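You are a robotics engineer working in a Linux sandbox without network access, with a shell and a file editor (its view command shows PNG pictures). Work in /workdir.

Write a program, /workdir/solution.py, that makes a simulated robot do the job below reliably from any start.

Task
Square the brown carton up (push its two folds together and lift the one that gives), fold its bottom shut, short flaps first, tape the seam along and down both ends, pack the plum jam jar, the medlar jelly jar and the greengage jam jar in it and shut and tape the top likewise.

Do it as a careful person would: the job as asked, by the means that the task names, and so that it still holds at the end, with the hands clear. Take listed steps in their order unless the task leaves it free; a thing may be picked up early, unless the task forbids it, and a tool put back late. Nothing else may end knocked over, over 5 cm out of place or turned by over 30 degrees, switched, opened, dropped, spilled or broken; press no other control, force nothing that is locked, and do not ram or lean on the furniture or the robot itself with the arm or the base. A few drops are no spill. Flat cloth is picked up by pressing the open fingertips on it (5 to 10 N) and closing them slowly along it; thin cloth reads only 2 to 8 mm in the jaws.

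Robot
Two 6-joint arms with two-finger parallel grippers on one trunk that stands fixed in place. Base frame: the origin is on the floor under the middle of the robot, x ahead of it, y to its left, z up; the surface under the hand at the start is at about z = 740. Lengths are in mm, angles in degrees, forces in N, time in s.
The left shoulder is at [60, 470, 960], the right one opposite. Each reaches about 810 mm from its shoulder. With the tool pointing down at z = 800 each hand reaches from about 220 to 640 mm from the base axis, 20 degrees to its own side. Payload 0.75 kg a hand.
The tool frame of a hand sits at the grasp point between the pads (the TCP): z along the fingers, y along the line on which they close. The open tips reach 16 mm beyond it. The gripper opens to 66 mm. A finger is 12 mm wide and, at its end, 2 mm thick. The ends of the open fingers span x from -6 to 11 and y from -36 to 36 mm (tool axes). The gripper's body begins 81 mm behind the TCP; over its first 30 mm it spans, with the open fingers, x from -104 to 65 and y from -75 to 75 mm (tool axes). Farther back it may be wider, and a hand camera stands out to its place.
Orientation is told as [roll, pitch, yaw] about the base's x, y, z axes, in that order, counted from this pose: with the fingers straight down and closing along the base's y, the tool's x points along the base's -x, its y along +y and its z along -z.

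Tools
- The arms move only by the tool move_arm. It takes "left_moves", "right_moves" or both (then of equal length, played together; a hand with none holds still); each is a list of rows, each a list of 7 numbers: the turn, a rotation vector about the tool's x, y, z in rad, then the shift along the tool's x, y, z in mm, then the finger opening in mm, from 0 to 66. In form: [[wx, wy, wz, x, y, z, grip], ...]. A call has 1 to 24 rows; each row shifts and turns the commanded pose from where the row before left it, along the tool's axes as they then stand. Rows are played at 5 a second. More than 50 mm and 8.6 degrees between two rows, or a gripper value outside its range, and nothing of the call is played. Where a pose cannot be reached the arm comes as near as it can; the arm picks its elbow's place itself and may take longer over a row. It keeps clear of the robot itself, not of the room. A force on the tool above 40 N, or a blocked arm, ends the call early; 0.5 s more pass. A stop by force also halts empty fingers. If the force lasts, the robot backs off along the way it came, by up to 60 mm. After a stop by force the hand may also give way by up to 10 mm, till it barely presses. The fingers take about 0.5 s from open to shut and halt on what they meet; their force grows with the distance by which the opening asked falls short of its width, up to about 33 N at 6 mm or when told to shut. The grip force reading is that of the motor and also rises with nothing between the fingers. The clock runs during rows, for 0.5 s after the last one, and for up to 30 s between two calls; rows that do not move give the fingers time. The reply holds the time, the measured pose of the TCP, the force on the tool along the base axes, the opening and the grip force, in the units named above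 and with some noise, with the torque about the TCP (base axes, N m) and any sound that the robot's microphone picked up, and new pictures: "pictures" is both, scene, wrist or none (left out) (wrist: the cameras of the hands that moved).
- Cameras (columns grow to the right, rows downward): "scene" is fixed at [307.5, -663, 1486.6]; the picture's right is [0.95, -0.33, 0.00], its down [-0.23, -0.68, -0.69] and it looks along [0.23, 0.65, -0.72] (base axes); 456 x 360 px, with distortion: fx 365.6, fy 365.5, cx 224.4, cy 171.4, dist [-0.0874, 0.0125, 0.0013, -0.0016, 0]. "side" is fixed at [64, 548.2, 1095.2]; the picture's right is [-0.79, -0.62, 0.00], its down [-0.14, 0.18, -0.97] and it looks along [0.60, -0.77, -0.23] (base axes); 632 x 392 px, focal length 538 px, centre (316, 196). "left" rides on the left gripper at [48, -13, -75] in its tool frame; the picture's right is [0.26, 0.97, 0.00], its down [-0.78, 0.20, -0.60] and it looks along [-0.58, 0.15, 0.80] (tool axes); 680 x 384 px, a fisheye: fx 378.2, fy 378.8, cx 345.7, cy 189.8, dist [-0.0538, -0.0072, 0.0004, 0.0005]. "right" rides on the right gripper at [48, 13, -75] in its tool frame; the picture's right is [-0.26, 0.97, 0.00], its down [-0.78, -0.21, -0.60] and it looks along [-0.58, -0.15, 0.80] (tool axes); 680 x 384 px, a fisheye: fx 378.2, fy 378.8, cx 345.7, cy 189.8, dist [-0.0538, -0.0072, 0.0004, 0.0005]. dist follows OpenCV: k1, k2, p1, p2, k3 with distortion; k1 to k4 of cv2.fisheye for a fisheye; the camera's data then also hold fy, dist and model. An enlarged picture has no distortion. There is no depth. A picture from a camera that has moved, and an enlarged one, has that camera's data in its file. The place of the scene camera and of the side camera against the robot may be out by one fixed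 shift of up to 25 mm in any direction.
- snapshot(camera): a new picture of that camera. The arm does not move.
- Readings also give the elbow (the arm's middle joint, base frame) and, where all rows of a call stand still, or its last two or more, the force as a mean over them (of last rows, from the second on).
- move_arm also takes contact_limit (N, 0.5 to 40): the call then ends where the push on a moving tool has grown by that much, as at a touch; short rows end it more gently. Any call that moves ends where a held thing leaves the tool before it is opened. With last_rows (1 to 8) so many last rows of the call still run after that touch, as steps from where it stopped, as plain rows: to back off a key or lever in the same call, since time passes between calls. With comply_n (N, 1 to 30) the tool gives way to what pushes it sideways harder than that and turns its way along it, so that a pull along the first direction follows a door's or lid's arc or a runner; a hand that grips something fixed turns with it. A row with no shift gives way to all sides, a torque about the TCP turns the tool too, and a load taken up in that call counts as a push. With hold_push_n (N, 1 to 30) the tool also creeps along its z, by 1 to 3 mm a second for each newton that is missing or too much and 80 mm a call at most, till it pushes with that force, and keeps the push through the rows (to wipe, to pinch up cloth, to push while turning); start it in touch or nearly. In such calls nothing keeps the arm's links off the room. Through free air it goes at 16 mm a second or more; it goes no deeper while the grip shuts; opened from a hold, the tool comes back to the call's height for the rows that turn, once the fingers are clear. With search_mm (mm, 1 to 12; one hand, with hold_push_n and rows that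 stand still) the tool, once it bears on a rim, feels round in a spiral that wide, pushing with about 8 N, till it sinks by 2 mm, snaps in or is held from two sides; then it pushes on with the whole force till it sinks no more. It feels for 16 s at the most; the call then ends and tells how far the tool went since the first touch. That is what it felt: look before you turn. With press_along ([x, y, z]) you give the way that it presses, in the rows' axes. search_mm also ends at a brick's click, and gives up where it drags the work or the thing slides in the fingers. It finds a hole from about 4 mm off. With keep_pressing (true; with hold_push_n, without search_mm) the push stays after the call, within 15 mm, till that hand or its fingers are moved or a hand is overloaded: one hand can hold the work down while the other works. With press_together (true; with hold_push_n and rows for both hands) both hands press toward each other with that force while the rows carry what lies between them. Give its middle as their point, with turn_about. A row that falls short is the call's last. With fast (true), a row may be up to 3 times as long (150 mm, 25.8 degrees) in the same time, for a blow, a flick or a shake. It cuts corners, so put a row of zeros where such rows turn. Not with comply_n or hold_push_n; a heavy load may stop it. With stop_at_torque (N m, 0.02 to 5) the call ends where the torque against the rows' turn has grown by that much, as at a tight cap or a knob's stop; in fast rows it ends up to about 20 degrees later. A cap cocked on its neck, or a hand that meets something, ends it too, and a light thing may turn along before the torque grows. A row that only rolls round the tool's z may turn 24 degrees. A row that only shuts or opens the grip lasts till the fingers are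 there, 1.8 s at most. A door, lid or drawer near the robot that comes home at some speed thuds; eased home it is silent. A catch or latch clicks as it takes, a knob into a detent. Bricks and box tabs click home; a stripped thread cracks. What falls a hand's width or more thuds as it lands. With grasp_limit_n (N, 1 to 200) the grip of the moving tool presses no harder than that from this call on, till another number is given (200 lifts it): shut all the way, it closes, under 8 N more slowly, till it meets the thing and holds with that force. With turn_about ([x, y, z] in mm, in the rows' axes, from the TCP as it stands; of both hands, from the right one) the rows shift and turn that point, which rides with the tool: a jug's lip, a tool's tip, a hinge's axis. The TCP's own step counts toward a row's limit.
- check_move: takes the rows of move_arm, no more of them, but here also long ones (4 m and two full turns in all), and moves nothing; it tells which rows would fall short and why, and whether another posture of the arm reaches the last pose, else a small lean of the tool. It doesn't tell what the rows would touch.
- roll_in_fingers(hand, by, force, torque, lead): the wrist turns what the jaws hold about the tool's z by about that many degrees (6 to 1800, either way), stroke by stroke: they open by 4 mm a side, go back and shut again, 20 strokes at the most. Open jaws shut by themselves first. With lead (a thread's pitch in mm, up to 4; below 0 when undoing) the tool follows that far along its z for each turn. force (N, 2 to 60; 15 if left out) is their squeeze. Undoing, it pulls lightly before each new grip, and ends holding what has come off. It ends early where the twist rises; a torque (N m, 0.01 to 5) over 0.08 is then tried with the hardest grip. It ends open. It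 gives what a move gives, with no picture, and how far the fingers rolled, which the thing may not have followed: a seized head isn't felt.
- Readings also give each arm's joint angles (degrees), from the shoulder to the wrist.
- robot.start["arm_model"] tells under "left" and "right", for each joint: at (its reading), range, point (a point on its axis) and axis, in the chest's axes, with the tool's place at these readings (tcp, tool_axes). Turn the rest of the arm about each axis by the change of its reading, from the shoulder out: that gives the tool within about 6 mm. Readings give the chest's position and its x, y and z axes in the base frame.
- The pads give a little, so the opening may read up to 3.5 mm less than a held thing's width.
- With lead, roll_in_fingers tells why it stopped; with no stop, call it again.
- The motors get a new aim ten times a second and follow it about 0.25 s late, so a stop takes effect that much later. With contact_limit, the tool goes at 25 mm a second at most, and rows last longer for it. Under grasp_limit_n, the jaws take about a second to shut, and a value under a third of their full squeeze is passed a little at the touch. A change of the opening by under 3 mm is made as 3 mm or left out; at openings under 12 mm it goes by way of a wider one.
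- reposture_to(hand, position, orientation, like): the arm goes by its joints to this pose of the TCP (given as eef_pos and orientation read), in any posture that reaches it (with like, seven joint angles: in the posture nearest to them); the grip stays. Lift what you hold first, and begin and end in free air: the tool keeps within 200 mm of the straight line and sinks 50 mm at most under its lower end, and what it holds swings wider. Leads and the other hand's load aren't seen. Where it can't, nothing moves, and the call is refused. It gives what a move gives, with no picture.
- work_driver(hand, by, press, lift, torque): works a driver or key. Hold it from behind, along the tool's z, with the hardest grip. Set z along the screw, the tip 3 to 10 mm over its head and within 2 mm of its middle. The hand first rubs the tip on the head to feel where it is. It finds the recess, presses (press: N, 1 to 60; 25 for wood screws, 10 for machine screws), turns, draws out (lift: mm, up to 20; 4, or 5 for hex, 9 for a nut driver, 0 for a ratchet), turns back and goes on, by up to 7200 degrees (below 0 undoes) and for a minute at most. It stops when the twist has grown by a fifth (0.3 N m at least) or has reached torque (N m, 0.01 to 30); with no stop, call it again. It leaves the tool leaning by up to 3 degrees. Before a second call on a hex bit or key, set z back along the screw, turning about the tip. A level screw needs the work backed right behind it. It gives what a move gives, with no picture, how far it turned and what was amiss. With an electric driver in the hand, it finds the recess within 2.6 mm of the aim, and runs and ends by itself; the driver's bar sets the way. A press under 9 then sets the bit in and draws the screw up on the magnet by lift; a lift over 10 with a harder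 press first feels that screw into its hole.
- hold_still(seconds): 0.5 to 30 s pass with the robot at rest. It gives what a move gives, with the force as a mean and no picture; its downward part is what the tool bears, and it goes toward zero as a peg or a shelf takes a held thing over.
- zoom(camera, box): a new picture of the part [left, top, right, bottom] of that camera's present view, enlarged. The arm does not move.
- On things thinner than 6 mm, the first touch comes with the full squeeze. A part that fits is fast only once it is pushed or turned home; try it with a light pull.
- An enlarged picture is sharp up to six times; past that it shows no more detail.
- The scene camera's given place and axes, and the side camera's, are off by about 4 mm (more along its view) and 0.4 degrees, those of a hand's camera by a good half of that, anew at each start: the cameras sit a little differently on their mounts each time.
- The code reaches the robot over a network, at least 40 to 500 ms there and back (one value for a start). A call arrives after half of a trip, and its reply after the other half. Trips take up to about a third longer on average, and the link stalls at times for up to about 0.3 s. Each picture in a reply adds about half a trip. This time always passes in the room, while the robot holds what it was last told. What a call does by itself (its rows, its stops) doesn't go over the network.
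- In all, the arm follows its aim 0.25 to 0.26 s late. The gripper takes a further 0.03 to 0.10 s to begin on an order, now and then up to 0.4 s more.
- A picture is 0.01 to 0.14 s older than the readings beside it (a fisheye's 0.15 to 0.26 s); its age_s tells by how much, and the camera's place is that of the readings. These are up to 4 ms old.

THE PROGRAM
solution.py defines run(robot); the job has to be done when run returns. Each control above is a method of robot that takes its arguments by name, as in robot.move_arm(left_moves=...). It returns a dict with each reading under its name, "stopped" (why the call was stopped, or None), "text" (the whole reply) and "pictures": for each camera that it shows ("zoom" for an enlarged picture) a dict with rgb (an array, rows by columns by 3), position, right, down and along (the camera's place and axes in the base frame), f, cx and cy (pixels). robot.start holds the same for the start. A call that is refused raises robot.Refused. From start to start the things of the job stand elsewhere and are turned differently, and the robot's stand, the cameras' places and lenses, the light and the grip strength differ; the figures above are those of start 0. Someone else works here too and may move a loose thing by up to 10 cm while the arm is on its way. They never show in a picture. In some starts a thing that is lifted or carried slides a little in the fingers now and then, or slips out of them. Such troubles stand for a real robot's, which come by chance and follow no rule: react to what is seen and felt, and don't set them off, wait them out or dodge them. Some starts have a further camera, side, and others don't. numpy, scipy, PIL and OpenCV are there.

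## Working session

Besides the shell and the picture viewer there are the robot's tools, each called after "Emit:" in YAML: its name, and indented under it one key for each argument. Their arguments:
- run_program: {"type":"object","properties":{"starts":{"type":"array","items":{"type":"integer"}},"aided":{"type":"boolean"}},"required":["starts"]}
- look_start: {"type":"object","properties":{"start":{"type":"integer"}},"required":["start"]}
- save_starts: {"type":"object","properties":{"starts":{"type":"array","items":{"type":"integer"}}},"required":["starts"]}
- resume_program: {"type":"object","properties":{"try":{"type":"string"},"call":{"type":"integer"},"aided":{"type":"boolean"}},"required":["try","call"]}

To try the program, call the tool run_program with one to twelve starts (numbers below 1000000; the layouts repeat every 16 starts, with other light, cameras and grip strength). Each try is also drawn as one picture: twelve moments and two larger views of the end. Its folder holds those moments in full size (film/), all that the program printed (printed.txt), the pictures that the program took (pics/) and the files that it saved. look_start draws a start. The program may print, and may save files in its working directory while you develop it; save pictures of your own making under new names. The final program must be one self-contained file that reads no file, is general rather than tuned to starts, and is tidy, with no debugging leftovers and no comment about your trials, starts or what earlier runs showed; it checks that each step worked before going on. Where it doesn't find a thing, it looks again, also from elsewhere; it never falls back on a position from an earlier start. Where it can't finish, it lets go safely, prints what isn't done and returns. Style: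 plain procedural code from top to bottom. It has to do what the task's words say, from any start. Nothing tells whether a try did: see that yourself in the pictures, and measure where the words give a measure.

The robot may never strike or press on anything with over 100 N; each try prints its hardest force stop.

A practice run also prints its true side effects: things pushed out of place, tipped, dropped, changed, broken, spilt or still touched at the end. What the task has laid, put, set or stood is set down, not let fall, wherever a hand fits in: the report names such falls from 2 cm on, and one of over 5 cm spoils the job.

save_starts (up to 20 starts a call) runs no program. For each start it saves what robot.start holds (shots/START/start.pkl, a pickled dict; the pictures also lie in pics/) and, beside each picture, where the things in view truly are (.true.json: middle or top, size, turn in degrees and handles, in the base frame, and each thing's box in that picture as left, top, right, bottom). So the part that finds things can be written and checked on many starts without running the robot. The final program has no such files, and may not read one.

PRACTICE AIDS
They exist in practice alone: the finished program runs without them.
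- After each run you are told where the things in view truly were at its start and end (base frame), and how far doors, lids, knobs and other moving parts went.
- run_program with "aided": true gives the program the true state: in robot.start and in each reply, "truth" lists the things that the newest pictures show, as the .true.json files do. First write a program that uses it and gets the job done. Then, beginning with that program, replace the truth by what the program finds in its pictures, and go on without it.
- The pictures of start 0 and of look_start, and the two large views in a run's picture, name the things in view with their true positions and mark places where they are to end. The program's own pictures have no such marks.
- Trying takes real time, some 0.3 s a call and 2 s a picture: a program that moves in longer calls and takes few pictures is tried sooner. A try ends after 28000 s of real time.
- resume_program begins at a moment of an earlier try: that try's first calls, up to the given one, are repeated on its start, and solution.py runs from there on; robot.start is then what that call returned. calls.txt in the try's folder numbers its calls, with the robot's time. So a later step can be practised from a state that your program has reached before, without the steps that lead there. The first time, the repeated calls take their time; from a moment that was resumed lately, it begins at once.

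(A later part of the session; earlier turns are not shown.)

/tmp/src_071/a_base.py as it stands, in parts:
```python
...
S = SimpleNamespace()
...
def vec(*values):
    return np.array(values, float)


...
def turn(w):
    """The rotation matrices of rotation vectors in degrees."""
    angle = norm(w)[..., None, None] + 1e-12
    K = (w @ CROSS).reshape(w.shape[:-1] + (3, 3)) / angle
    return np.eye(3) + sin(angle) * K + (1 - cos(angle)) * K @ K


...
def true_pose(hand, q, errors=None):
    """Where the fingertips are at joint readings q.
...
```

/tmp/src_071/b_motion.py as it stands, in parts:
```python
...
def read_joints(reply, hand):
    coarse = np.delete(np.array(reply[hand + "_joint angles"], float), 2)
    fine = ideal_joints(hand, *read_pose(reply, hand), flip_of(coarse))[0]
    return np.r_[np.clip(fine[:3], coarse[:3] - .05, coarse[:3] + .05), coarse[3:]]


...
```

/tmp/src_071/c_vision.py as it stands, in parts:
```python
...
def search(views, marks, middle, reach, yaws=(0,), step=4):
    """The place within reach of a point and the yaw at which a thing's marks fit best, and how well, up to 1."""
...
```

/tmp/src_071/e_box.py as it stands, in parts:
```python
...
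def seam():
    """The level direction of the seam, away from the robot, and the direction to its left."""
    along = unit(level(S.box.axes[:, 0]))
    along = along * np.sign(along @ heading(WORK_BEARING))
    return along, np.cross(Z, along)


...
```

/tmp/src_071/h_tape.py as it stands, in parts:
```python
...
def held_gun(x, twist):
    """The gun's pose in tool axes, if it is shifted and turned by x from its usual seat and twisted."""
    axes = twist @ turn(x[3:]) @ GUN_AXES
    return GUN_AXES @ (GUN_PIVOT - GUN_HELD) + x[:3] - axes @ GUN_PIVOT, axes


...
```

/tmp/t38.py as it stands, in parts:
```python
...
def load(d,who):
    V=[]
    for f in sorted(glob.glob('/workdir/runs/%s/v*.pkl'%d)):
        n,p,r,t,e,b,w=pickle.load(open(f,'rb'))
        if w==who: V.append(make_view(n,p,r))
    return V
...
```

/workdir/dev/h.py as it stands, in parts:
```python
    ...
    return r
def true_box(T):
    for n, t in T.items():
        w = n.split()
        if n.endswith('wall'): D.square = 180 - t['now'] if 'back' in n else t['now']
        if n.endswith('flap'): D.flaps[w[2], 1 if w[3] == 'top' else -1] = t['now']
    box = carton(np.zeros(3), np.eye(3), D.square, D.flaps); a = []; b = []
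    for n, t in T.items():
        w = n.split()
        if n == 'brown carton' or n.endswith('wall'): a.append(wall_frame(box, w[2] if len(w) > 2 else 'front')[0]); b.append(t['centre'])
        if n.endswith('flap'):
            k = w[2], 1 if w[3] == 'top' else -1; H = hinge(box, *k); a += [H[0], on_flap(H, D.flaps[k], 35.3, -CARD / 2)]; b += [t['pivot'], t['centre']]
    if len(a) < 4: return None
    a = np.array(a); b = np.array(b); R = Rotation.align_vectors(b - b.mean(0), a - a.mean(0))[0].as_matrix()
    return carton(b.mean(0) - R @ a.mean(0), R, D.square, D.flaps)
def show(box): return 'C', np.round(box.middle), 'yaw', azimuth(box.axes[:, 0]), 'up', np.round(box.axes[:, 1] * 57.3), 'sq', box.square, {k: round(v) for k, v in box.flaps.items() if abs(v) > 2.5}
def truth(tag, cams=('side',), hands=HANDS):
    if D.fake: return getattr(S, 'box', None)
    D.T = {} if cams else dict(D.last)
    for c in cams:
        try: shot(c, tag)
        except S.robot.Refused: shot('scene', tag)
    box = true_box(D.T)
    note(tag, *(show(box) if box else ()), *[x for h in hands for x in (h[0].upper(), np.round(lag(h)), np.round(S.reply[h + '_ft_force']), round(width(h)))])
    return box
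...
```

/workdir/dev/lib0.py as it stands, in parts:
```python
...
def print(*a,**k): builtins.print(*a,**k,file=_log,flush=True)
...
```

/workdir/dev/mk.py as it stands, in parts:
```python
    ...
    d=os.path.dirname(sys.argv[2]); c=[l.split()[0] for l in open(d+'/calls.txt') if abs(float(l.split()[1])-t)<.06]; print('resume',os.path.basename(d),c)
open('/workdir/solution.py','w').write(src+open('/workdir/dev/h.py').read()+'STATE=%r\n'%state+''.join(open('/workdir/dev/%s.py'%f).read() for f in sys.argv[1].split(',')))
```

View /workdir/v/b.png

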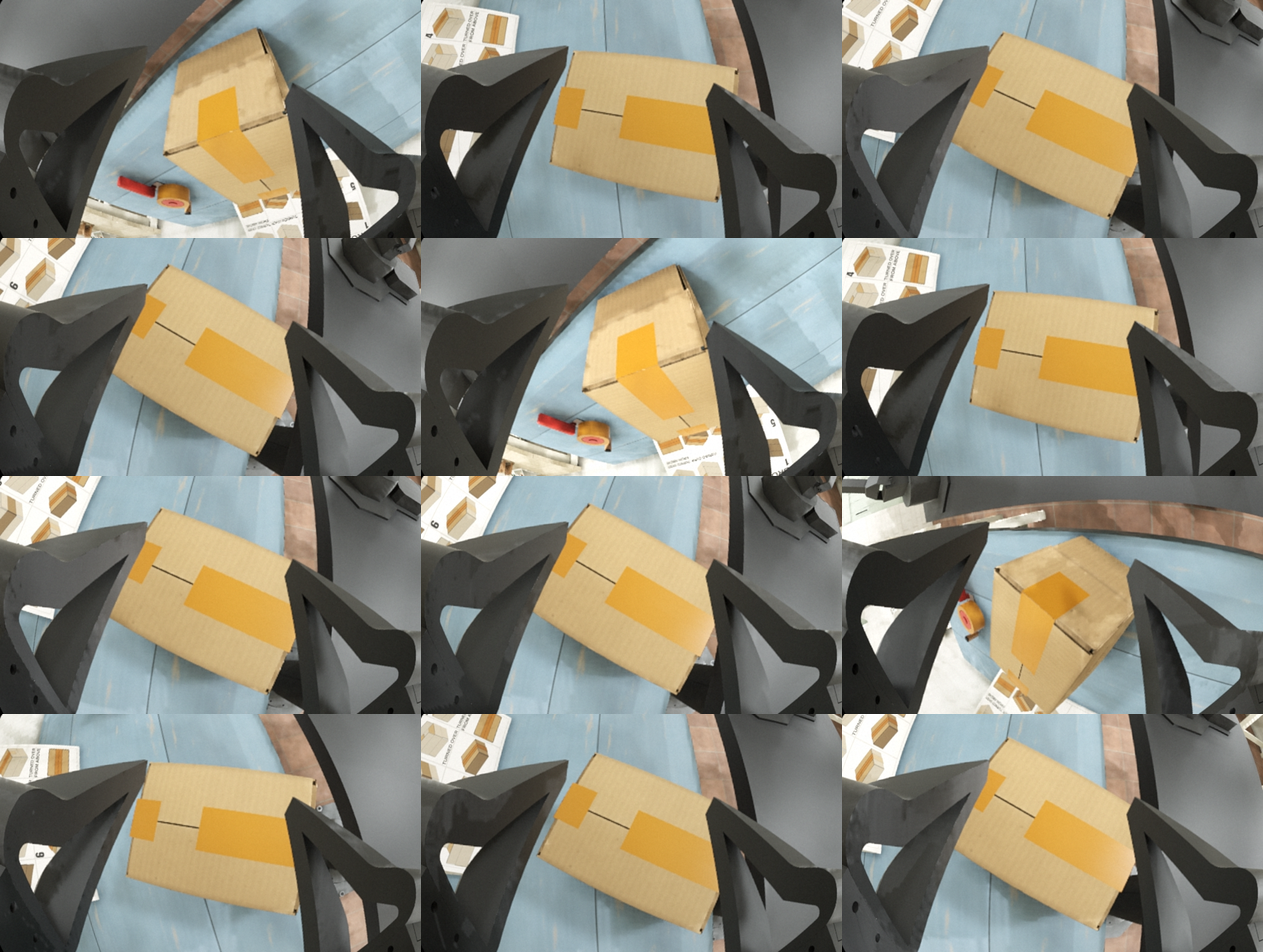

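View /workdir/v/a.png

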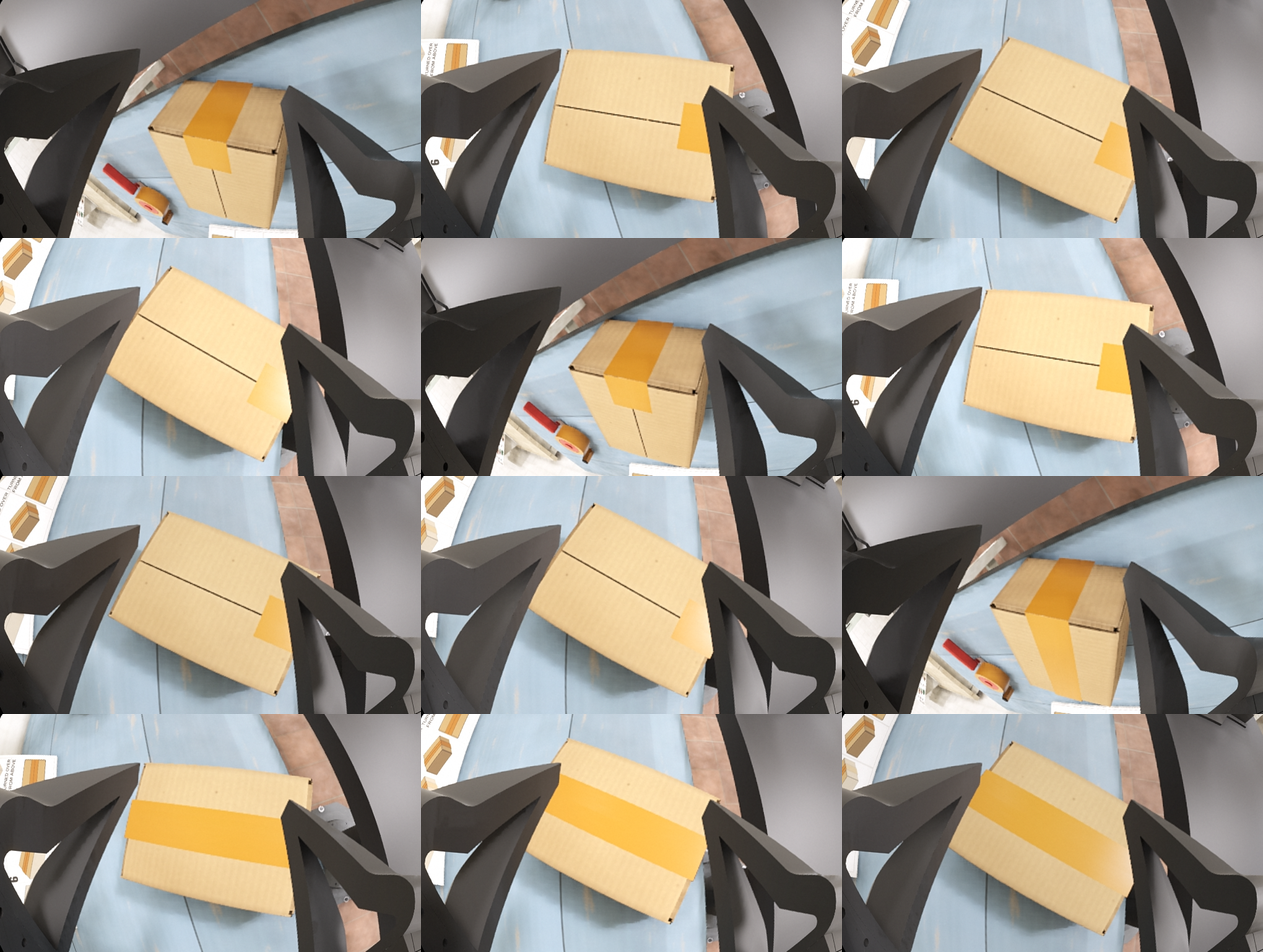

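```bash
cd /workdir; f(){ awk -v a="$2" -v n="$3" '/^hold tape/{k++} k==a' runs/071_start$1/log.txt | head -$3 | cut -c1-130; }; echo 23 pass1; f 23 1 20; echo 23 pass 4; f 23 4 20;  echo 9 pass2; f 9 2 22; echo 9 pass 3; f 9 3 18
```

```text
23 pass1
hold tape gun 22 (0.34 -2 -0.9)
   seat (-1.8 -0.12 -0.55 0.07 -2 0.72) 0.87 16.9
   seat (0.6 -1 5.7 -0.14 -3.9 0.63) 0.88 21
recheck hold_long_flaps 0.93 4.2
held C (352 -119 859) yaw -27 up (-0 0 -57) sq 90 lb:90 bb:90 fb:90 rb:90 ft:4 L (-1 0 1) (-4 8 17) 25 R (2 2 1) (-3 -1 -4) 22
(124 -45 90) lag (0 1 -1)
(116 -45 90 -5) lag (0 0 -1)
(116 -25 90 -5 -1) lag (-1 -0 0)
(116 -6 90 -3 -1.5) lag (-4 6 -2)
(92 13 90 -2) lag (2 1 -2)
(84 12 90 -1.5 4) lag (4 -2 -0)
   seat (2.4 -1.1 8.3 2.1 -4.1 -4.1) 0.89 21
(8 12 89 -1.5 4) lag (-7 -3 -1)
posture left 19.8 0 (49 40 53 33 59 130)
(-40 12 65 -1.5 3) lag (-2 7 -1)
   seat (5.2 -0.08 6.7 -0.68 1.5 3.6) 0.91 21
(-80 12 48 -1.5 3) lag (1 -1 0)
(-112 12 30 -2.5) lag (-9 -1 1)
(-120 -20 25 0 1) lag (-4 -4 1)
   seat (5.2 -0.21 8.3 -0.51 0.83 -1.3) 0.88 21
23 pass 4
hold tape gun 22 (-1.8 0.02 -1.2)
   seat (-0.29 -0.4 0.17 0.12 -1.4 1) 0.86 16.9
   seat (0.44 -0.55 -0.57 -0.56 -1 0.13) 0.89 16.9
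recheck hold_long_flaps 0.93 2.6
held C (369 -113 859) yaw -24 up (-0 0 -57) sq 90 lb:90 bb:90 fb:90 rb:90 L (-4 -2 3) (-2 -5 16) 24 R (3 3 7) (-2 -1 -4) 22
(124 -45 90) lag (-1 -2 -1)
(116 -45 90 -5) lag (-1 1 -0)
(116 -25 90 -5 -1) lag (-0 -1 0)
(116 -6 90 -3 -1.5) lag (-1 4 -1)
(92 13 90 -2) lag (-6 1 -6)
(84 12 90 -1.5 4) lag (-5 3 -5)
   seat (2.1 -2.2 -0.74 -3.3 2.8 3.2) 0.86 16.5
(8 12 89 -1.5 4) lag (0 5 -1)
posture left 20 0 (48 40 52 33 60 129)
(-40 12 65 -1.5 3) lag (-1 4 -1)
   seat (2.8 -1.1 1.4 -2.7 4.9 4.3) 0.89 21
(-80 12 48 -1.5 3) lag (1 2 -1)
(-112 12 30 -2.5) lag (-10 3 -1)
(-120 -20 25 0 1) lag (-3 2 -2)
   seat (3.3 0 2.7 -1.2 3.4 -1.7) 0.88 20
9 pass2
hold tape gun 22 (1.2 -0.59 0.27)
   seat (-2.3 -1 3.3 -0.12 -5.2 1.1) 0.89 32
posture right 20 0 (24 14.4 85 31 52 -53)
   seat (-3.1 -1.9 1.9 -0.18 -1.3 0.71) 0.86 32
recheck hold_long_flaps 1 1.8
held C (356 -117 790) yaw 153 up (0 0 57) sq 90 lb:90 fb:90 lt:90 ft:90 bb:90 bt:90 rb:90 rt:90 L (-0 1 -0) (-7 14 26) 24 R (2 3 3
(124 -45 90) lag (-1 -2 1)
(116 -45 90 -5) lag (9 1 -1)
(116 -25 90 -5 -1) lag (11 -2 -1)
(116 -6 90 -3 -1.5) lag (8 1 -2)
(92 13 90 -2) lag (-7 1 -4)
(84 12 90 -1.5 4) lag (-7 4 -4)
   seat (-1.5 -2.2 3.9 -0.08 -3.2 3) 0.86 32
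(8 12 89 -1.5 4) lag (0 3 -1)
posture left 20 0 (48 43 62 36 51 125)
(-40 12 65 -1.5 3) lag (3 4 -2)
   seat (-1.5 -1.9 4.8 -0.18 -4.1 5.4) 0.87 32
(-80 12 48 -1.5 3) lag (-1 2 0)
(-112 12 30 -2.5) lag (-10 3 1)
(-120 -20 25 0 1) lag (-2 -1 0)
   seat (-1.1 -1.1 4.4 0.81 -5.3 0.81) 0.88 33
(-116 -20 25 5) lag (-3 -1 -0)
9 pass 3
hold tape gun 22 (-1.2 -0.21 -0.9)
   seat (0.31 -0.95 -1.7 -0.62 -1.9 0.09) 0.89 32
posture right 21 0 (23 13.7 88 36 49 -57)
   seat (-0.41 -2.9 0.76 0.41 -1.3 0.37) 0.88 32
recheck hold_long_flaps 1 1.2
held C (359 -121 790) yaw 153 up (0 -0 57) sq 90 lb:90 fb:90 lt:90 ft:90 bb:90 bt:90 rb:90 rt:90 L (-2 -2 2) (-4 6 25) 24 R (-1 2 
(124 -45 90) lag (-0 -2 0)
(116 -45 90 -5) lag (10 3 -1)
(116 -25 90 -5 -1) lag (11 -2 0)
(116 -6 90 -3 -1.5) lag (10 2 0)
(92 13 90 -2) lag (-6 -2 -6)
(84 12 90 -1.5 4) lag (-3 -1 -5)
   seat (1.2 -1.8 -0.86 -2.1 -0.03 -2.3) 0.87 33
(8 12 89 -1.5 4) lag (-2 -1 -1)
posture left 19.1 0 (49 43 60 36 51 126)
(-40 12 65 -1.5 3) lag (0 2 -0)
   seat (1.6 -1.5 -0.53 -2 2.1 2.2) 0.84 33
(-80 12 48 -1.5 3) lag (-1 1 -1)
```

```bash
cd /workdir; cat > dev/tp.py <<'E'
"""python3 dev/tp.py RUNPREFIX : one line per tape pass: seat and the lags"""
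import sys,glob,re
for d in sorted(glob.glob('/workdir/runs/%s*'%sys.argv[1])):
    out=None
    for l in open(d+'/log.txt'):
        if l.startswith('hold tape'):
            if out: print(out)
            out=d.split('start')[-1]+': '; n=0; k=0
        if out is None: continue
        m=re.match(r'\((-?\d+) (-?\d+) .*\) lag \((\S+) (\S+) (\S+)\)',l)
        if m and int(m[1]) in (116,-116) and m[2] in('-45','-25','-6','-17','-36','-48') and not re.search(r' 70 3\)',l): out+='%d '%float(m[3])
        if m and m[2]=='12' and m[1]!='-112': out+='z%d '%float(m[4])
        m=re.match(r'   seat \((\S+) (\S+) (\S+) (\S+) (\S+) (\S+)\)',l)
        if m:
            n+=1
            if n<5: out+='[%.0f %.0f p%.0f] '%(float(m[1]),float(m[3]),float(m[5]))
        if l.startswith('tape') and k<3 and (k<2):
            k+=1; out+=''.join('#' if float(x)>12 else '?' if float(x)==0 else '.' for x in l.strip()[6:-1].split())+' '
    print(out)
E
python3 dev/tp.py 071; python3 dev/tp.py 070
```

```text
0: [-2 -0 p-1] [-0 -1 p-0] 7 8 7 z2 [0 -1 p4] z-2 z3 [-1 3 p6] z1 1 7 1 0 ...##### ..?##### 
0: [-1 -0 p-1] [-0 -1 p-0] 8 9 7 z1 [1 -0 p1] z-1 z2 [1 1 p2] z0 -1 3 -2 -4 ######## ############# 
0: [-2 -0 p-1] [-1 -1 p-0] 9 10 10 z1 [2 -1 p2] z-3 z2 [0 2 p4] z0 1 6 1 0 ######## ??##########? 
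0: [-2 -0 p-2] [-1 -2 p0] 11 12 11 z4 [1 -2 p2] z1 z4 [0 2 p4] z4 4 10 7 4 ######## ??##########? 
13: [-2 -1 p-2] [-3 -1 p-2] 1 3 3 z-1 [-1 -0 p-1] z-1 z0 [-1 0 p0] z0 -2 1 -4 -5 ######## ???########## 
13: [-3 -2 p-2] [-4 -2 p-3] 6 8 4 z-3 [-3 -1 p-2] z-2 z-1 [-3 0 p-1] z-1 3 7 3 -1 ######## ??##########? 
13: [-1 -0 p-2] [-2 -0 p-3] 4 4 5 z0 [1 -0 p-1] z0 z2 [1 1 p1] z-1 0 3 0 -1 ######## ??##########? 
13: [-1 -1 p-2] [-3 -1 p-3] 3 3 3 z1 [0 -0 p-1] z0 z1 [0 -0 p1] z0 2 4 0 -2 ######## ??##########? 
13: [-1 0 p-2] [-2 0 p-3] 5 5 4 z2 [0 0 p-1] z2 z2 [1 1 p1] z1 1 4 1 -3 ######## ??##########? 
13: [-0 -1 p-2] [-2 -1 p-2] 6 7 5 z1 [2 -1 p1] z0 z0 [1 -0 p2] z-1 1 3 0 -1 ######## ??##########? 
17: [-2 -1 p-2] [-0 0 p-0] 4 5 5 z2 [2 1 p-0] z0 z1 [1 1 p2] z0 -1 3 -3 -5 ######## ??########### 
17: [-2 -0 p-2] [-2 -1 p-3] 5 6 6 z0 [0 -0 p-1] z-1 z2 [-1 -0 p1] z0 1 6 2 -2 ######## ??########### 
20: [-2 -2 p-1] [-1 -1 p-1] 4 5 4 z1 [0 -1 p2] z1 z1 [-1 0 p5] z-1 0 3 -1 -2 ######## ??##########? 
20: [-3 -2 p-1] [-2 -1 p-1] 7 9 7 z0 [-0 -2 p0] z-2 z1 [-1 0 p4] z0 2 6 0 0 ######## ??##########? 
20: [-2 -2 p-1] [-2 -1 p-0] 8 10 9 z-1 [0 -2 p1] z-2 z1 [-1 1 p4] z0 2 8 1 1 ######## ############# 
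20: [-2 -2 p-0] [-2 -1 p-0] 8 10 7 z0 [0 -1 p2] z-3 z1 [-1 2 p4] z0 0 5 1 -1 ######## ############# 
23: [-2 -1 p-2] [1 6 p-4] 0 -1 -4 z-2 [2 8 p-4] z-3 z7 [5 7 p2] z-1 1 2 -1 -7 ######## ??######...## 
23: [-4 1 p-4] [-4 -0 p-4] -2 -2 -5 z-6 [-1 2 p-3] z-5 z10 [1 2 p4] z1 2 4 -1 -8 ######## ??######...#? 
23: [-0 -1 p-1] [2 5 p-2] -1 -2 -5 z1 [2 6 p-1] z-1 z10 [6 6 p5] z0 -1 -1 -9 -13 ######## ??##########? 
23: [-0 0 p-1] [0 -1 p-1] -1 0 -1 z3 [2 -1 p3] z5 z4 [3 1 p5] z2 2 5 0 -2 ######## ??##########? 
23: [-2 0 p-2] [-1 -1 p-2] 0 1 0 z3 [1 -0 p0] z2 z2 [1 1 p2] z2 2 4 -1 -6 ######## ############# 
23: [-3 1 p-3] [-3 -2 p1] 0 0 -2 z-6 [0 1 p-2] z-5 z9 [1 2 p4] z0 4 5 1 -5 ######## ??######...#? 
23: [-2 1 p-3] [-2 -1 p0] 1 3 1 z-4 [1 1 p-2] z-7 z12 [4 2 p4] z-4 4 6 1 -4 ######## ??######..##? 
23: [-3 1 p-3] [-3 -2 p-1] -1 -1 -4 z-3 [-0 1 p-2] z-5 z9 [1 1 p4] z1 2 3 0 -6 ######## ??######..##? 
27: [-1 -1 p-1] [-1 -0 p-1] 7 9 8 z0 [0 -2 p3] z0 z2 [-0 -1 p6] z-2 -2 2 -3 -3 ######## ???########## 
27: [-0 -2 p-1] [-0 0 p0] 11 11 10 z-1 [2 -1 p2] z-2 z2 [-0 -1 p6] z-1 -1 3 0 -1 ######## ???########## 
6: [-6 2 p-5] [-4 2 p-4] 6 7 4 z2 [-2 3 p-4] z2 z2 [-3 3 p-4] z2 0 3 -2 -4 ######## ??########### 
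9: [1 -0 p-1] [1 0 p-1] 9 10 9 z2 [2 -0 p2] z0 z3 [2 -0 p4] z3 1 4 -1 -3 ######## ???########## 
9: [-2 3 p-5] [-3 2 p-1] 9 11 8 z4 [-2 4 p-3] z3 z4 [-2 5 p-4] z2 0 4 0 -3 ######## ??#.......... 
9: [0 -2 p-2] [-0 1 p-1] 10 11 10 z-1 [1 -1 p-0] z-1 z2 [2 -1 p2] z1 5 11 6 4 ######## ??##########? 
None
None
17: [-0 -1 p-2] [-1 -3 p-1] 6 7 6 z1 [1 -2 p0] z-1 z3 [-1 -1 p4] z0 30 ...?...? ..???... 
17: [-3 2 p13] [-2 -0 p7] 7 8 6 z1 [1 -0 p6] z1 z1 [0 0 p6] z0 29 ........ ....?.?. 
17: [1 -1 p-1] [1 -3 p-1] 8 9 7 z2 [2 -1 p2] z-2 z3 [2 -1 p5] z0 -2 ######## ???########## 
17: [-4 2 p13] [-3 -1 p4] 5 6 6 z2 [1 -1 p2] z2 z3 [-0 -0 p3] z1 32 ######## ???########## 
17: [0 -1 p-1] [1 0 p-1] 6 7 5 z2 [2 2 p-0] z2 z4 [1 2 p1] z1 31 ######## ???########## 
17: [-3 2 p13] [-4 -2 p9] 7 8 7 z1 [0 -1 p8] z-1 z2 [-1 -1 p8] z0 24 ######## ???########## 
17: [-3 1 p12] [-1 -3 p-2] 4 7 4 z2 [1 -1 p-1] z0 z2 [0 -1 p-0] z0 -1 ######## ??########### 
17: [-0 -0 p-2] [-1 2 p-2] 6 7 4 z2 [1 2 p-2] z2 z3 [1 3 p-2] z2 -1 ######## ???########## 
17: [-3 2 p12] [-3 -0 p9] 5 6 5 z-2 [0 -1 p5] z-7 z8 [2 0 p8] z-1 -1 ######## ???########## 
17: [-2 2 p12] [-1 -2 p-2] 3 4 1 z-5 [1 -1 p-1] z-7 z6 [2 1 p8] z0 -2 ######## ???########## 
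17: [-4 2 p14] [-4 1 p11] 6 7 6 z-2 [-0 -1 p10] z0 z2 [-0 0 p10] z0 0 ######## ???########## 
17: [-4 3 p15] [-5 0 p10] 6 7 6 z2 [0 1 p7] z0 z3 [1 1 p7] z-1 31 ######## ############# 
20: [-0 -4 p1] [0 -2 p1] 7 8 7 z0 [2 -1 p4] z-4 z0 [1 -2 p6] z0 0 ######## ??##########? 
20: [-5 4 p14] [-4 3 p-4] 5 6 4 z4 [-3 4 p-4] z4 z4 [-3 4 p-3] z2 33 ######## ??##########? 
20: [-1 -2 p7] [-1 -2 p2] 7 8 7 z0 [2 -1 p3] z-3 z0 [-1 1 p4] z-1 -1 ######## ??##########? 
20: [-2 -2 p-1] [-2 -2 p-1] 6 8 5 z-2 [-1 -2 p2] z-3 z1 [-2 0 p4] z0 -14 ######## ??##########? 
20: [-5 -2 p11] [-5 -1 p11] 5 8 7 z-3 [-2 -2 p10] z-3 z0 [-2 0 p10] z-1 38 ######## ??##########? 
20: [-6 -1 p14] [-6 1 p10] 11 12 9 z-2 [-1 -0 p9] z-3 z0 [-2 1 p9] z-2 -8 
20: [-7 -1 p14] [-6 -2 p13] 9 10 8 z-2 [-2 -2 p11] z-3 z0 [-2 -1 p11] z-1 29 ######## ??##########? 
20: [-1 -2 p2] [-1 -2 p3] 8 10 8 z0 [1 -1 p6] z-2 z1 [-0 2 p7] z-2 1 ######## ############# 
20: [-7 -2 p15] 
20: [-4 -2 p14] 
20: [-2 -2 p2] [-2 -1 p3] 10 10 9 z0 [0 -2 p5] z-3 z1 [-1 2 p6] z0 4 ######## ??##########? 
20: [-3 -2 p6] [-3 -2 p7] 7 10 9 z-1 [-0 -2 p6] z-3 z1 [-1 1 p8] z1 29 ######## ??########### 
20: [-5 8 p13] 
20: [-4 -2 p7] [-3 -1 p7] 7 10 9 z-2 [-1 -2 p6] z-3 z1 [-2 1 p7] z0 29 ######## ??##########? 
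23: [-7 -1 p0] [-13 0 p2] -4 -6 -6 z-14 [-0 2 p-2] 
None
6: [0 3 p4] [4 5 p5] 5 5 -10 z-12 [2 4 p9] z1 z3 [2 5 p9] z1 31 .?.????? ........ 
6: [-3 1 p0] [4 5 p7] 5 6 -7 z-13 [1 4 p11] z-1 z1 [1 4 p11] z0 29 ..???..? ........ 
6: [-7 1 p-2] [-1 4 p7] 5 2 -16 z-12 [-1 5 p16] z-4 z1 [-2 4 p16] z-1 34 ....???? ........ 
6: [-6 3 p18] 
6: [-1 1 p-3] 
6: [-0 -0 p4] 
6: [0 3 p1] [1 1 p14] 6 8 5 z-9 [2 5 p16] z0 z4 [2 5 p17] z3 29 .....??? ........ 
6: [-3 1 p-1] 
6: [-3 1 p-0] [3 4 p9] 4 6 -10 z-14 [1 7 p14] z-3 z1 [1 4 p17] z-2 23 ..?...?. ........ 
6: [-6 4 p18] 
6: [-2 1 p-0] [5 5 p5] 6 7 -7 z-14 [2 3 p8] z-2 z1 [2 4 p8] z1 21 ####?... ####.... 
6: [-4 1 p2] [-2 1 p3] 3 5 4 z0 [-2 -1 p9] z5 z6 [1 3 p2] z2 26 
9: [-3 -0 p9] [-0 -2 p1] 5 6 5 z1 [2 -0 p2] z-2 z2 [0 -2 p4] z-1 -3 ######## ??########### 
9: [-4 1 p8] [-2 -1 p-2] 2 3 2 z1 [-1 -0 p-1] z0 z2 [-1 0 p-2] z0 33 ######## ??########### 
9: [-1 -1 p4] [-1 -2 p0] 8 10 8 z0 [1 -2 p0] z-1 z1 [1 -2 p1] z0 -1 ######## ??########### 
9: [-0 -2 p-1] [-1 -2 p1] 9 9 8 z0 [1 -2 p1] z0 z2 [1 -1 p3] z-2 -2 ######## ??########### 
9: [-0 -2 p-2] [-1 -2 p1] 10 11 9 z1 [1 -2 p0] z0 z4 [1 -1 p2] z-1 0 ######## ??##########? 
9: [-6 2 p11] [-6 1 p8] 6 7 5 z2 [-1 -1 p4] z0 z3 [-1 -0 p4] z0 39 ######## ??########### 
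9: 
9: [-5 2 p9] [-4 -1 p-3] 4 4 2 z4 [-1 0 p-3] z2 z4 [-1 1 p-3] z2 0 ######## ??########### 
9: [-1 -1 p4] [-2 -2 p4] 6 8 6 z1 [1 -2 p2] z0 z1 [1 -1 p3] z0 37 ######## ??########### 
9: [-1 -0 p-2] [1 0 p-1] 4 5 4 z-2 [3 2 p0] z-7 z8 [3 2 p7] z-1 30 ######## ??##########? 
9: [0 -1 p-1] [0 -3 p1] 6 9 7 z0 [1 -2 p4] z0 z4 [1 1 p8] z1 33 ######## ??########### 
9: [-0 -1 p-2] [-1 -2 p-0] 7 8 7 z-1 [1 -1 p1] z-1 z2 [1 -0 p2] z-2 36 ######## ??########### 
9: [1 1 p-2] [1 1 p-2] 4 4 2 z-1 [2 2 p-1] z-4 z10 [4 2 p5] z-1 33 ######## ??##########? 
9: [-5 2 p10] [-5 -0 p6] 4 6 4 z1 [-1 -1 p4] z1 z2 [-1 -0 p4] z0 40 ######## ??##########? 
9: [-1 0 p-2] [-2 -2 p0] 5 6 6 z2 [1 -1 p1] z0 z2 [0 -0 p4] z-1 35 ######## ???########## 
9: [-1 0 p-2] [-1 -2 p0] 7 7 7 z1 [0 -0 p2] z1 z2 [0 -0 p5] z-1 -1 ######## ??########### 
9: [-1 -0 p4] [-2 -2 p4] 5 7 6 z1 [1 -2 p3] z0 z1 [1 -1 p3] z-1 39 ######## ??########### 
9: [0 -1 p-2] [-0 -1 p-1] 7 8 8 z0 [1 -1 p2] z-1 z2 [1 0 p5] z1 33 ######## ??########### 
9: [-0 -2 p-2] [1 4 p-1] 8 9 5 z-6 [2 8 p-3] z-7 z7 [4 6 p2] z-2 34 ######## ??########### 
9: [-6 1 p12] [-6 1 p9] 6 8 6 z-1 [-2 -1 p6] z0 z2 [-2 1 p6] z1 27 ######## ############# 
9: [-8 2 p19] 
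9: [-2 -1 p2] [-4 -1 p2] 7 8 8 z-1 [0 -1 p2] z-1 z2 [0 -1 p2] z1 1 ######## ??##########? 
9: [1 -1 p-2] [-1 1 p-2] 6 7 4 z1 [2 1 p-1] z2 z3 [1 3 p1] z4 23 ######## ??########### 
9: [-4 2 p10] 
9: [0 -1 p-1] [-0 0 p-1] 10 11 10 z1 [1 -2 p4] z-2 z5 [1 -0 p7] z0 3 ######## ??########### 
```

```bash
cd /workdir; cat dev/lib.py; cat > dev/tr.py <<'E'
"""python3 dev/tr.py RUN first last: true roller pose at each see_gun view"""
import sys,glob,pickle
exec(open('/workdir/dev/lib.py').read())
out=[]
for f in sorted(glob.glob('/workdir/runs/%s/v*.pkl'%sys.argv[1])):
    name,pic,rep,tr,err,box,who=pickle.load(open(f,'rb'))
    if who!='see_gun': continue
    T={t['name']:t for t in tr or []}; t=T.get('red tape gun'); S.errors=err; S.box=box
    p,R=true_pose('right',read_joints(rep,'right')); O0,G0=held_gun(np.zeros(6),np.eye(3)); O0=p+R@O0; G0=R@G0
    if not t: out.append(f[-7:-4]+' no gun'); continue
    c,h=np.array(t['centre']),np.array(t['handles'][0])
    def g(x):
        G=turn(x)@G0; return np.r_[(G@vec(93.4,17,0)-(c-h)),np.degrees(np.arccos(G[2,2]))-t['tilt'],x*.02]
    G=turn(least_squares(g,np.zeros(3)).x)@G0; r=c-G@vec(-138.5,50.5,-1)
    a=seam()[0]; B=np.array([a,Z,np.cross(a,Z)]); u,v,w=(B@G).T
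    b=true_box(T) if len(T)>2 else None
    out.append('%s true %s pitch %.0f axis %s | nominal %s pitch %.0f | box %s F %s'%(f[-7:-4],np.round(B@(r-box.middle-Z*49.75)),np.degrees(np.arctan2(-u[1],u[0])),np.round(np.degrees(w[:2])),np.round(B@(O0-box.middle-Z*49.75)),np.degrees(np.arctan2(-(B@G0)[1,0],(B@G0)[0,0])),b and np.round(B@(b.middle-box.middle)),np.round(B@rep['right_ft_force'])))
print('\n'.join(out[int(sys.argv[2]):int(sys.argv[3])]))
E
python3 dev/tr.py 071_start23 0 9; echo; python3 dev/tr.py 071_start23 27 45;
```

```text
import glob,pickle,sys
exec(''.join(open(f).read() for f in sorted(glob.glob('/workdir/src/[a-y]_*.py'))))
def note(*a): pass
from PIL import Image
np.set_printoptions(precision=1,suppress=True,linewidth=150)
S.errors={h:np.zeros((3,6)) for h in HANDS}; S.load={h:np.zeros((0,4)) for h in HANDS}; S.things={}
def refresh(v):
    "recompute the colour measures of an old view"
    import inspect
    pic=dict(rgb=v.rgb,position=v.position,right=v.axes[:,0],down=v.axes[:,1],along=v.axes[:,2],f=1,cx=0,cy=0)
    rep=pickle.load(open('/workdir/shots/0/start.pkl','rb')); w=make_view('scene',pic,rep); v.tones=w.tones; v.light=w.light; return v
Traceback (most recent call last):
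  File "/workdir/dev/tr.py", line 16, in <module>
    b=true_box(T) if len(T)>2 else None
      ^^^^^^^^
NameError: name 'true_box' is not defined. Did you mean: 'true_pose'?
Traceback (most recent call last):
  File "/workdir/dev/tr.py", line 16, in <module>
    b=true_box(T) if len(T)>2 else None
      ^^^^^^^^
NameError: name 'true_box' is not defined. Did you mean: 'true_pose'?
```

```bash
cd /workdir; cat >> dev/lib.py <<'E'
_h=open('/workdir/dev/h.py').read(); D=SimpleNamespace(last={},T={},flaps={},square=90.,fake=True)
exec(_h[_h.index('def true_box'):_h.index('def truth')])
E
python3 dev/tr.py 071_start23 0 9; echo; python3 dev/tr.py 071_start23 27 45;
```

```text
074 true [445. -75. 376.] pitch 51 axis [37. 38.] | nominal [447. -75. 378.] pitch 49 | box [ 1.  1. -3.] F [ 2. -8. -1.]
075 true [139.  -4. -24.] pitch 89 axis [-0. -4.] | nominal [137.   1.   5.] pitch 89 | box [ 1.  1. -3.] F [-3. -7.  4.]
078 true [110.   9.  -9.] pitch 83 axis [ 1. -1.] | nominal [87. 18. 16.] pitch 90 | box [0. 1. 1.] F [ 7.  3. -6.]
079 true [-62.  16.   0.] pitch 70 axis [-3. -0.] | nominal [-68.  23.   7.] pitch 71 | box [ 0.  1. -2.] F [1. 8. 0.]
080 true [-119.  -15.   -4.] pitch 22 axis [3. 3.] | nominal [-126.  -10.   -3.] pitch 21 | box [ 0.  1. -1.] F [-0. -2.  1.]
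082 true [-117.  -27.    0.] pitch 27 axis [1. 1.] | nominal [-108.    6.  -19.] pitch 17 | box [ 0.  1. -1.] F [-9. -5. -4.]
085 true [-118.  -29.   -3.] pitch 27 axis [-3. -5.] | nominal [-103.   18.  -32.] pitch 13 | box [ 1.  1. -2.] F [-1. -4.  3.]
087 true [-107.  -34.   36.] pitch 24 axis [-13.  -1.] | nominal [-89.  13.   5.] pitch 11 | box [12.  0.  0.] F [-1. -4.  4.]
089 true [-106.  -41.   27.] pitch 24 axis [-7.  4.] | nominal [-90.   3. -11.] pitch 11 | box [13.  0.  0.] F [-12.  -6.  -2.]

169 true [442. -73. 387.] pitch 50 axis [36. 39.] | nominal [441. -73. 391.] pitch 48 | box None F [ 1. -8. -0.]
170 true [138.   8.  -9.] pitch 89 axis [ 2. -1.] | nominal [138.   6.   0.] pitch 89 | box [ 0.  1. -4.] F [-4. -5.  3.]
173 true [69. 16. -7.] pitch 93 axis [ 1. -0.] | nominal [70. 17. -6.] pitch 92 | box [ 4.  1. -4.] F [ 3.  4. -6.]
174 true [-40.  16.  -3.] pitch 64 axis [-1. -0.] | nominal [-38.  17. -16.] pitch 63 | box [ 4.  1. -5.] F [ 0.  4. -1.]
175 true [-114.   -6.   -4.] pitch 20 axis [2. 3.] | nominal [-116.   -3.  -18.] pitch 20 | box [ 4.  1. -5.] F [-0. -2.  1.]
177 true [-115.  -18.   -2.] pitch 24 axis [-0.  0.] | nominal [-104.    6.  -31.] pitch 17 | box [ 4.  1. -5.] F [-8. -7. -2.]
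180 true [-116.  -26.    7.] pitch 26 axis [-3.  0.] | nominal [-100.    5.  -28.] pitch 16 | box [ 4.  1. -5.] F [ 1. -2.  3.]
182 true [-114.  -33.    5.] pitch 24 axis [-1.  0.] | nominal [-100.    0.  -39.] pitch 14 | box [ 4.  1. -6.] F [-10.  -5.  -3.]
184 true [-115.  -39.   16.] pitch 25 axis [-2.  6.] | nominal [-99.  -9. -28.] pitch 16 | box [ 4.  1. -5.] F [-6. -7. -1.]
204 true [445. -75. 386.] pitch 52 axis [38. 38.] | nominal [450. -72. 387.] pitch 49 | box [ 0.  2. -3.] F [ 2. -6. -0.]
205 true [134.   8.  -8.] pitch 89 axis [-1. -1.] | nominal [134.   5.   7.] pitch 90 | box [ 0.  2. -3.] F [-4. -6.  4.]
208 true [71. 16. -4.] pitch 92 axis [ 2. -0.] | nominal [70. 15.  2.] pitch 92 | box [1. 2. 0.] F [ 4.  5. -6.]
209 true [-41.  17.   1.] pitch 64 axis [-3. -0.] | nominal [-41.  15.  -3.] pitch 64 | box [ 1.  2. -0.] F [1. 2. 1.]
210 true [-119.  -10.   -2.] pitch 21 axis [3. 3.] | nominal [-119.  -10.   -5.] pitch 21 | box [ 1.  2. -0.] F [-1. -2. -0.]
212 true [-117.  -22.   -2.] pitch 26 axis [-0. -1.] | nominal [-102.    2.  -24.] pitch 18 | box [ 1.  2. -0.] F [-8. -7. -5.]
215 true [-117.  -27.    4.] pitch 27 axis [-3. -2.] | nominal [-98.   7. -24.] pitch 16 | box [ 1.  2. -0.] F [-1. -4.  2.]
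217 true [-117.  -28.   16.] pitch 24 axis [-2.  5.] | nominal [-99.   3. -18.] pitch 14 | box [ 1.  2. -0.] F [-3. -5.  3.]
219 true [-117.  -40.    4.] pitch 25 axis [1. 2.] | nominal [-99.  -6. -33.] pitch 15 | box [ 1.  2. -0.] F [-11.  -6.  -3.]
```

```bash
cd /workdir; python3 dev/tr.py 071_start23 45 49 | cut -c1-130; python3 dev/tr.py 071_start23 55 58| cut -c1-130; echo; python3 dev/tr.py 071_start9 10 13| cut -c1-130; echo;  python3 dev/tr.py 071_start0 1 9| cut -c1-130; f(){ awk -v a="$2" -v n="$3" '/^hold tape/{k++} k==a' runs/071_start$1/log.txt | head -$3 | tail -n +$4| cut -c1-130; }; f 23 6 15 6; f 0 1 34 19
```

```text
269 true [475. -12. 345.] pitch 54 axis [37. 38.] | nominal [483.  -6. 345.] pitch 51 | box [-0.  1. -3.] F [ 2. -7.  0.]
270 true [135.   3.  -8.] pitch 89 axis [-1. -1.] | nominal [135.  -2.  11.] pitch 89 | box [-0.  1. -3.] F [-0. -2.  0.]
273 true [119.   1.  -8.] pitch 82 axis [ 6. -2.] | nominal [92.  1. -0.] pitch 90 | box [3. 1. 0.] F [ 6. -2. -5.]
274 true [-79.  16.  -1.] pitch 75 axis [-9. -0.] | nominal [-77.  15. -11.] pitch 74 | box [3. 1. 0.] F [2. 4. 3.]
300 true [137.   3. -13.] pitch 89 axis [ 1. -1.] | nominal [136.   1.   5.] pitch 89 | box [ 0.  1. -3.] F [-2. -4.  4.]
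303 true [120.   3. -10.] pitch 81 axis [ 4. -2.] | nominal [92.  4. -0.] pitch 90 | box [ 5.  1. -1.] F [ 6. -2. -4.]
304 true [-89.  15.  -5.] pitch 77 axis [-6. -0.] | nominal [-83.  18. -15.] pitch 75 | box [ 5.  1. -1.] F [1. 8. 1.]

131 true [133.   5. -10.] pitch 89 axis [ 0. -1.] | nominal [137.   5.  15.] pitch 89 | box [-3.  1.  1.] F [-3. -4.  4.]
134 true [ 64.  16. -29.] pitch 92 axis [-5. -5.] | nominal [67. 16.  0.] pitch 93 | box [-1.  1.  3.] F [ 3.  3. -5.]
135 true [-43.  15. -12.] pitch 65 axis [ 2. -2.] | nominal [-38.  18.   9.] pitch 64 | box [-1.  0.  3.] F [2. 0. 2.]

069 true [138.   0.  -2.] pitch 90 axis [ 2. -0.] | nominal [136.  -3.   3.] pitch 90 | box [ 2.  0. -2.] F [ 2. -6. -2.]
072 true [91. 16. 12.] pitch 87 axis [4. 4.] | nominal [72. 15. -2.] pitch 92 | box [  5.   0. -15.] F [ 3.  4. -5.]
073 true [-59.  15.   3.] pitch 69 axis [-1.  1.] | nominal [-70.  11. -24.] pitch 72 | box [  4.   0. -14.] F [1. 1. 1.]
074 true [-125.  -20.   19.] pitch 24 axis [-3.  4.] | nominal [-123.  -21.  -15.] pitch 24 | box [  4.   0. -14.] F [ 3. -3.  3.]
076 true [-114.  -13.    8.] pitch 23 axis [-2.  2.] | nominal [-106.    2.  -49.] pitch 18 | box [  5.   0. -14.] F [-5. -8. -1.]
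079 true [-114.  -24.    9.] pitch 26 axis [-4.  0.] | nominal [-103.   -6.  -54.] pitch 20 | box [  5.   0. -14.] F [-0. -3.  3.]
081 true [-115.  -38.   -2.] pitch 26 axis [3. 2.] | nominal [-113.  -21.  -70.] pitch 21 | box [  5.   0. -14.] F [-9. -7. -2.]
083 true [-114.  -44.   -5.] pitch 27 axis [3. 1.] | nominal [-112.  -26.  -72.] pitch 23 | box [  5.   0. -14.] F [-8. -6. -3.]
held C (359 -109 790) yaw 149 up (-0 -0 57) sq 90 lb:90 bb:90 fb:90 rb:90 bt:90 lt:90 ft:90 rt:90 L (3 -2 2) (-4 10 26) 24 R (-2 1
(124 -45 90) lag (0 -4 2)
(116 -45 90 -5) lag (0 -1 0)
(116 -25 90 -5 -1) lag (0 -1 1)
(116 -6 90 -3 -1.5) lag (-2 -0 -2)
(92 13 90 -2) lag (3 1 -1)
(84 12 90 -1.5 4) lag (8 -6 2)
   seat (0.18 -0.28 0.62 0.31 -1.6 -8.4) 0.86 21
(8 12 89 -1.5 4) lag (-6 -5 -1)
posture left 17.7 0 (48 42 63 38 49 121)
(-120 -20 25 0 1) lag (-1 1 2)
   seat (-0.05 -0.9 -0.06 1 9.1 -1.1) 0.9 32
(-116 -20 25 5) lag (0 0 0)
   TRUE roller (-118 -13 25) e 23 axis (-0.07 2) model err (4 -6 -24) box (5 0 -14) -1.5
   seat (-0.68 -0.48 -0.25 2 11.8 -2.7) 0.97 33
(-116 -17 25 6) lag (1 -0 -0)
   TRUE roller (-119 -12 20) e 24 axis (0.59 0) model err (8 -0 -21) box (5 0 -14) -1.6
(-116 -25 25 5.5 1) lag (7 3 -2)
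   TRUE roller (-120 -24 27) e 26 axis (-2.8 0) model err (13 6 -27) box (5 0 -14) -1.5
   seat (-0.87 -0.8 -0.15 3.9 16.5 1.8) 0.99 33
(-116 -36 26 5.5 1) lag (1 -5 2)
   TRUE roller (-118 -37 16) e 25 axis (4.2 2) model err (5 -3 -15) box (5 0 -15) -1.6
   seat (-0.66 -0.95 -0.17 3.8 16.4 1.3) 1 33
(-116 -48 29 5.5 1) lag (-0 -1 2)
   TRUE roller (-119 -44 13) e 27 axis (4.6 1) model err (6 -1 -14) box (5 0 -15) -1.6
   seat (-1.1 -1.2 -0.37 3.9 16.3 0.91) 1 33
```

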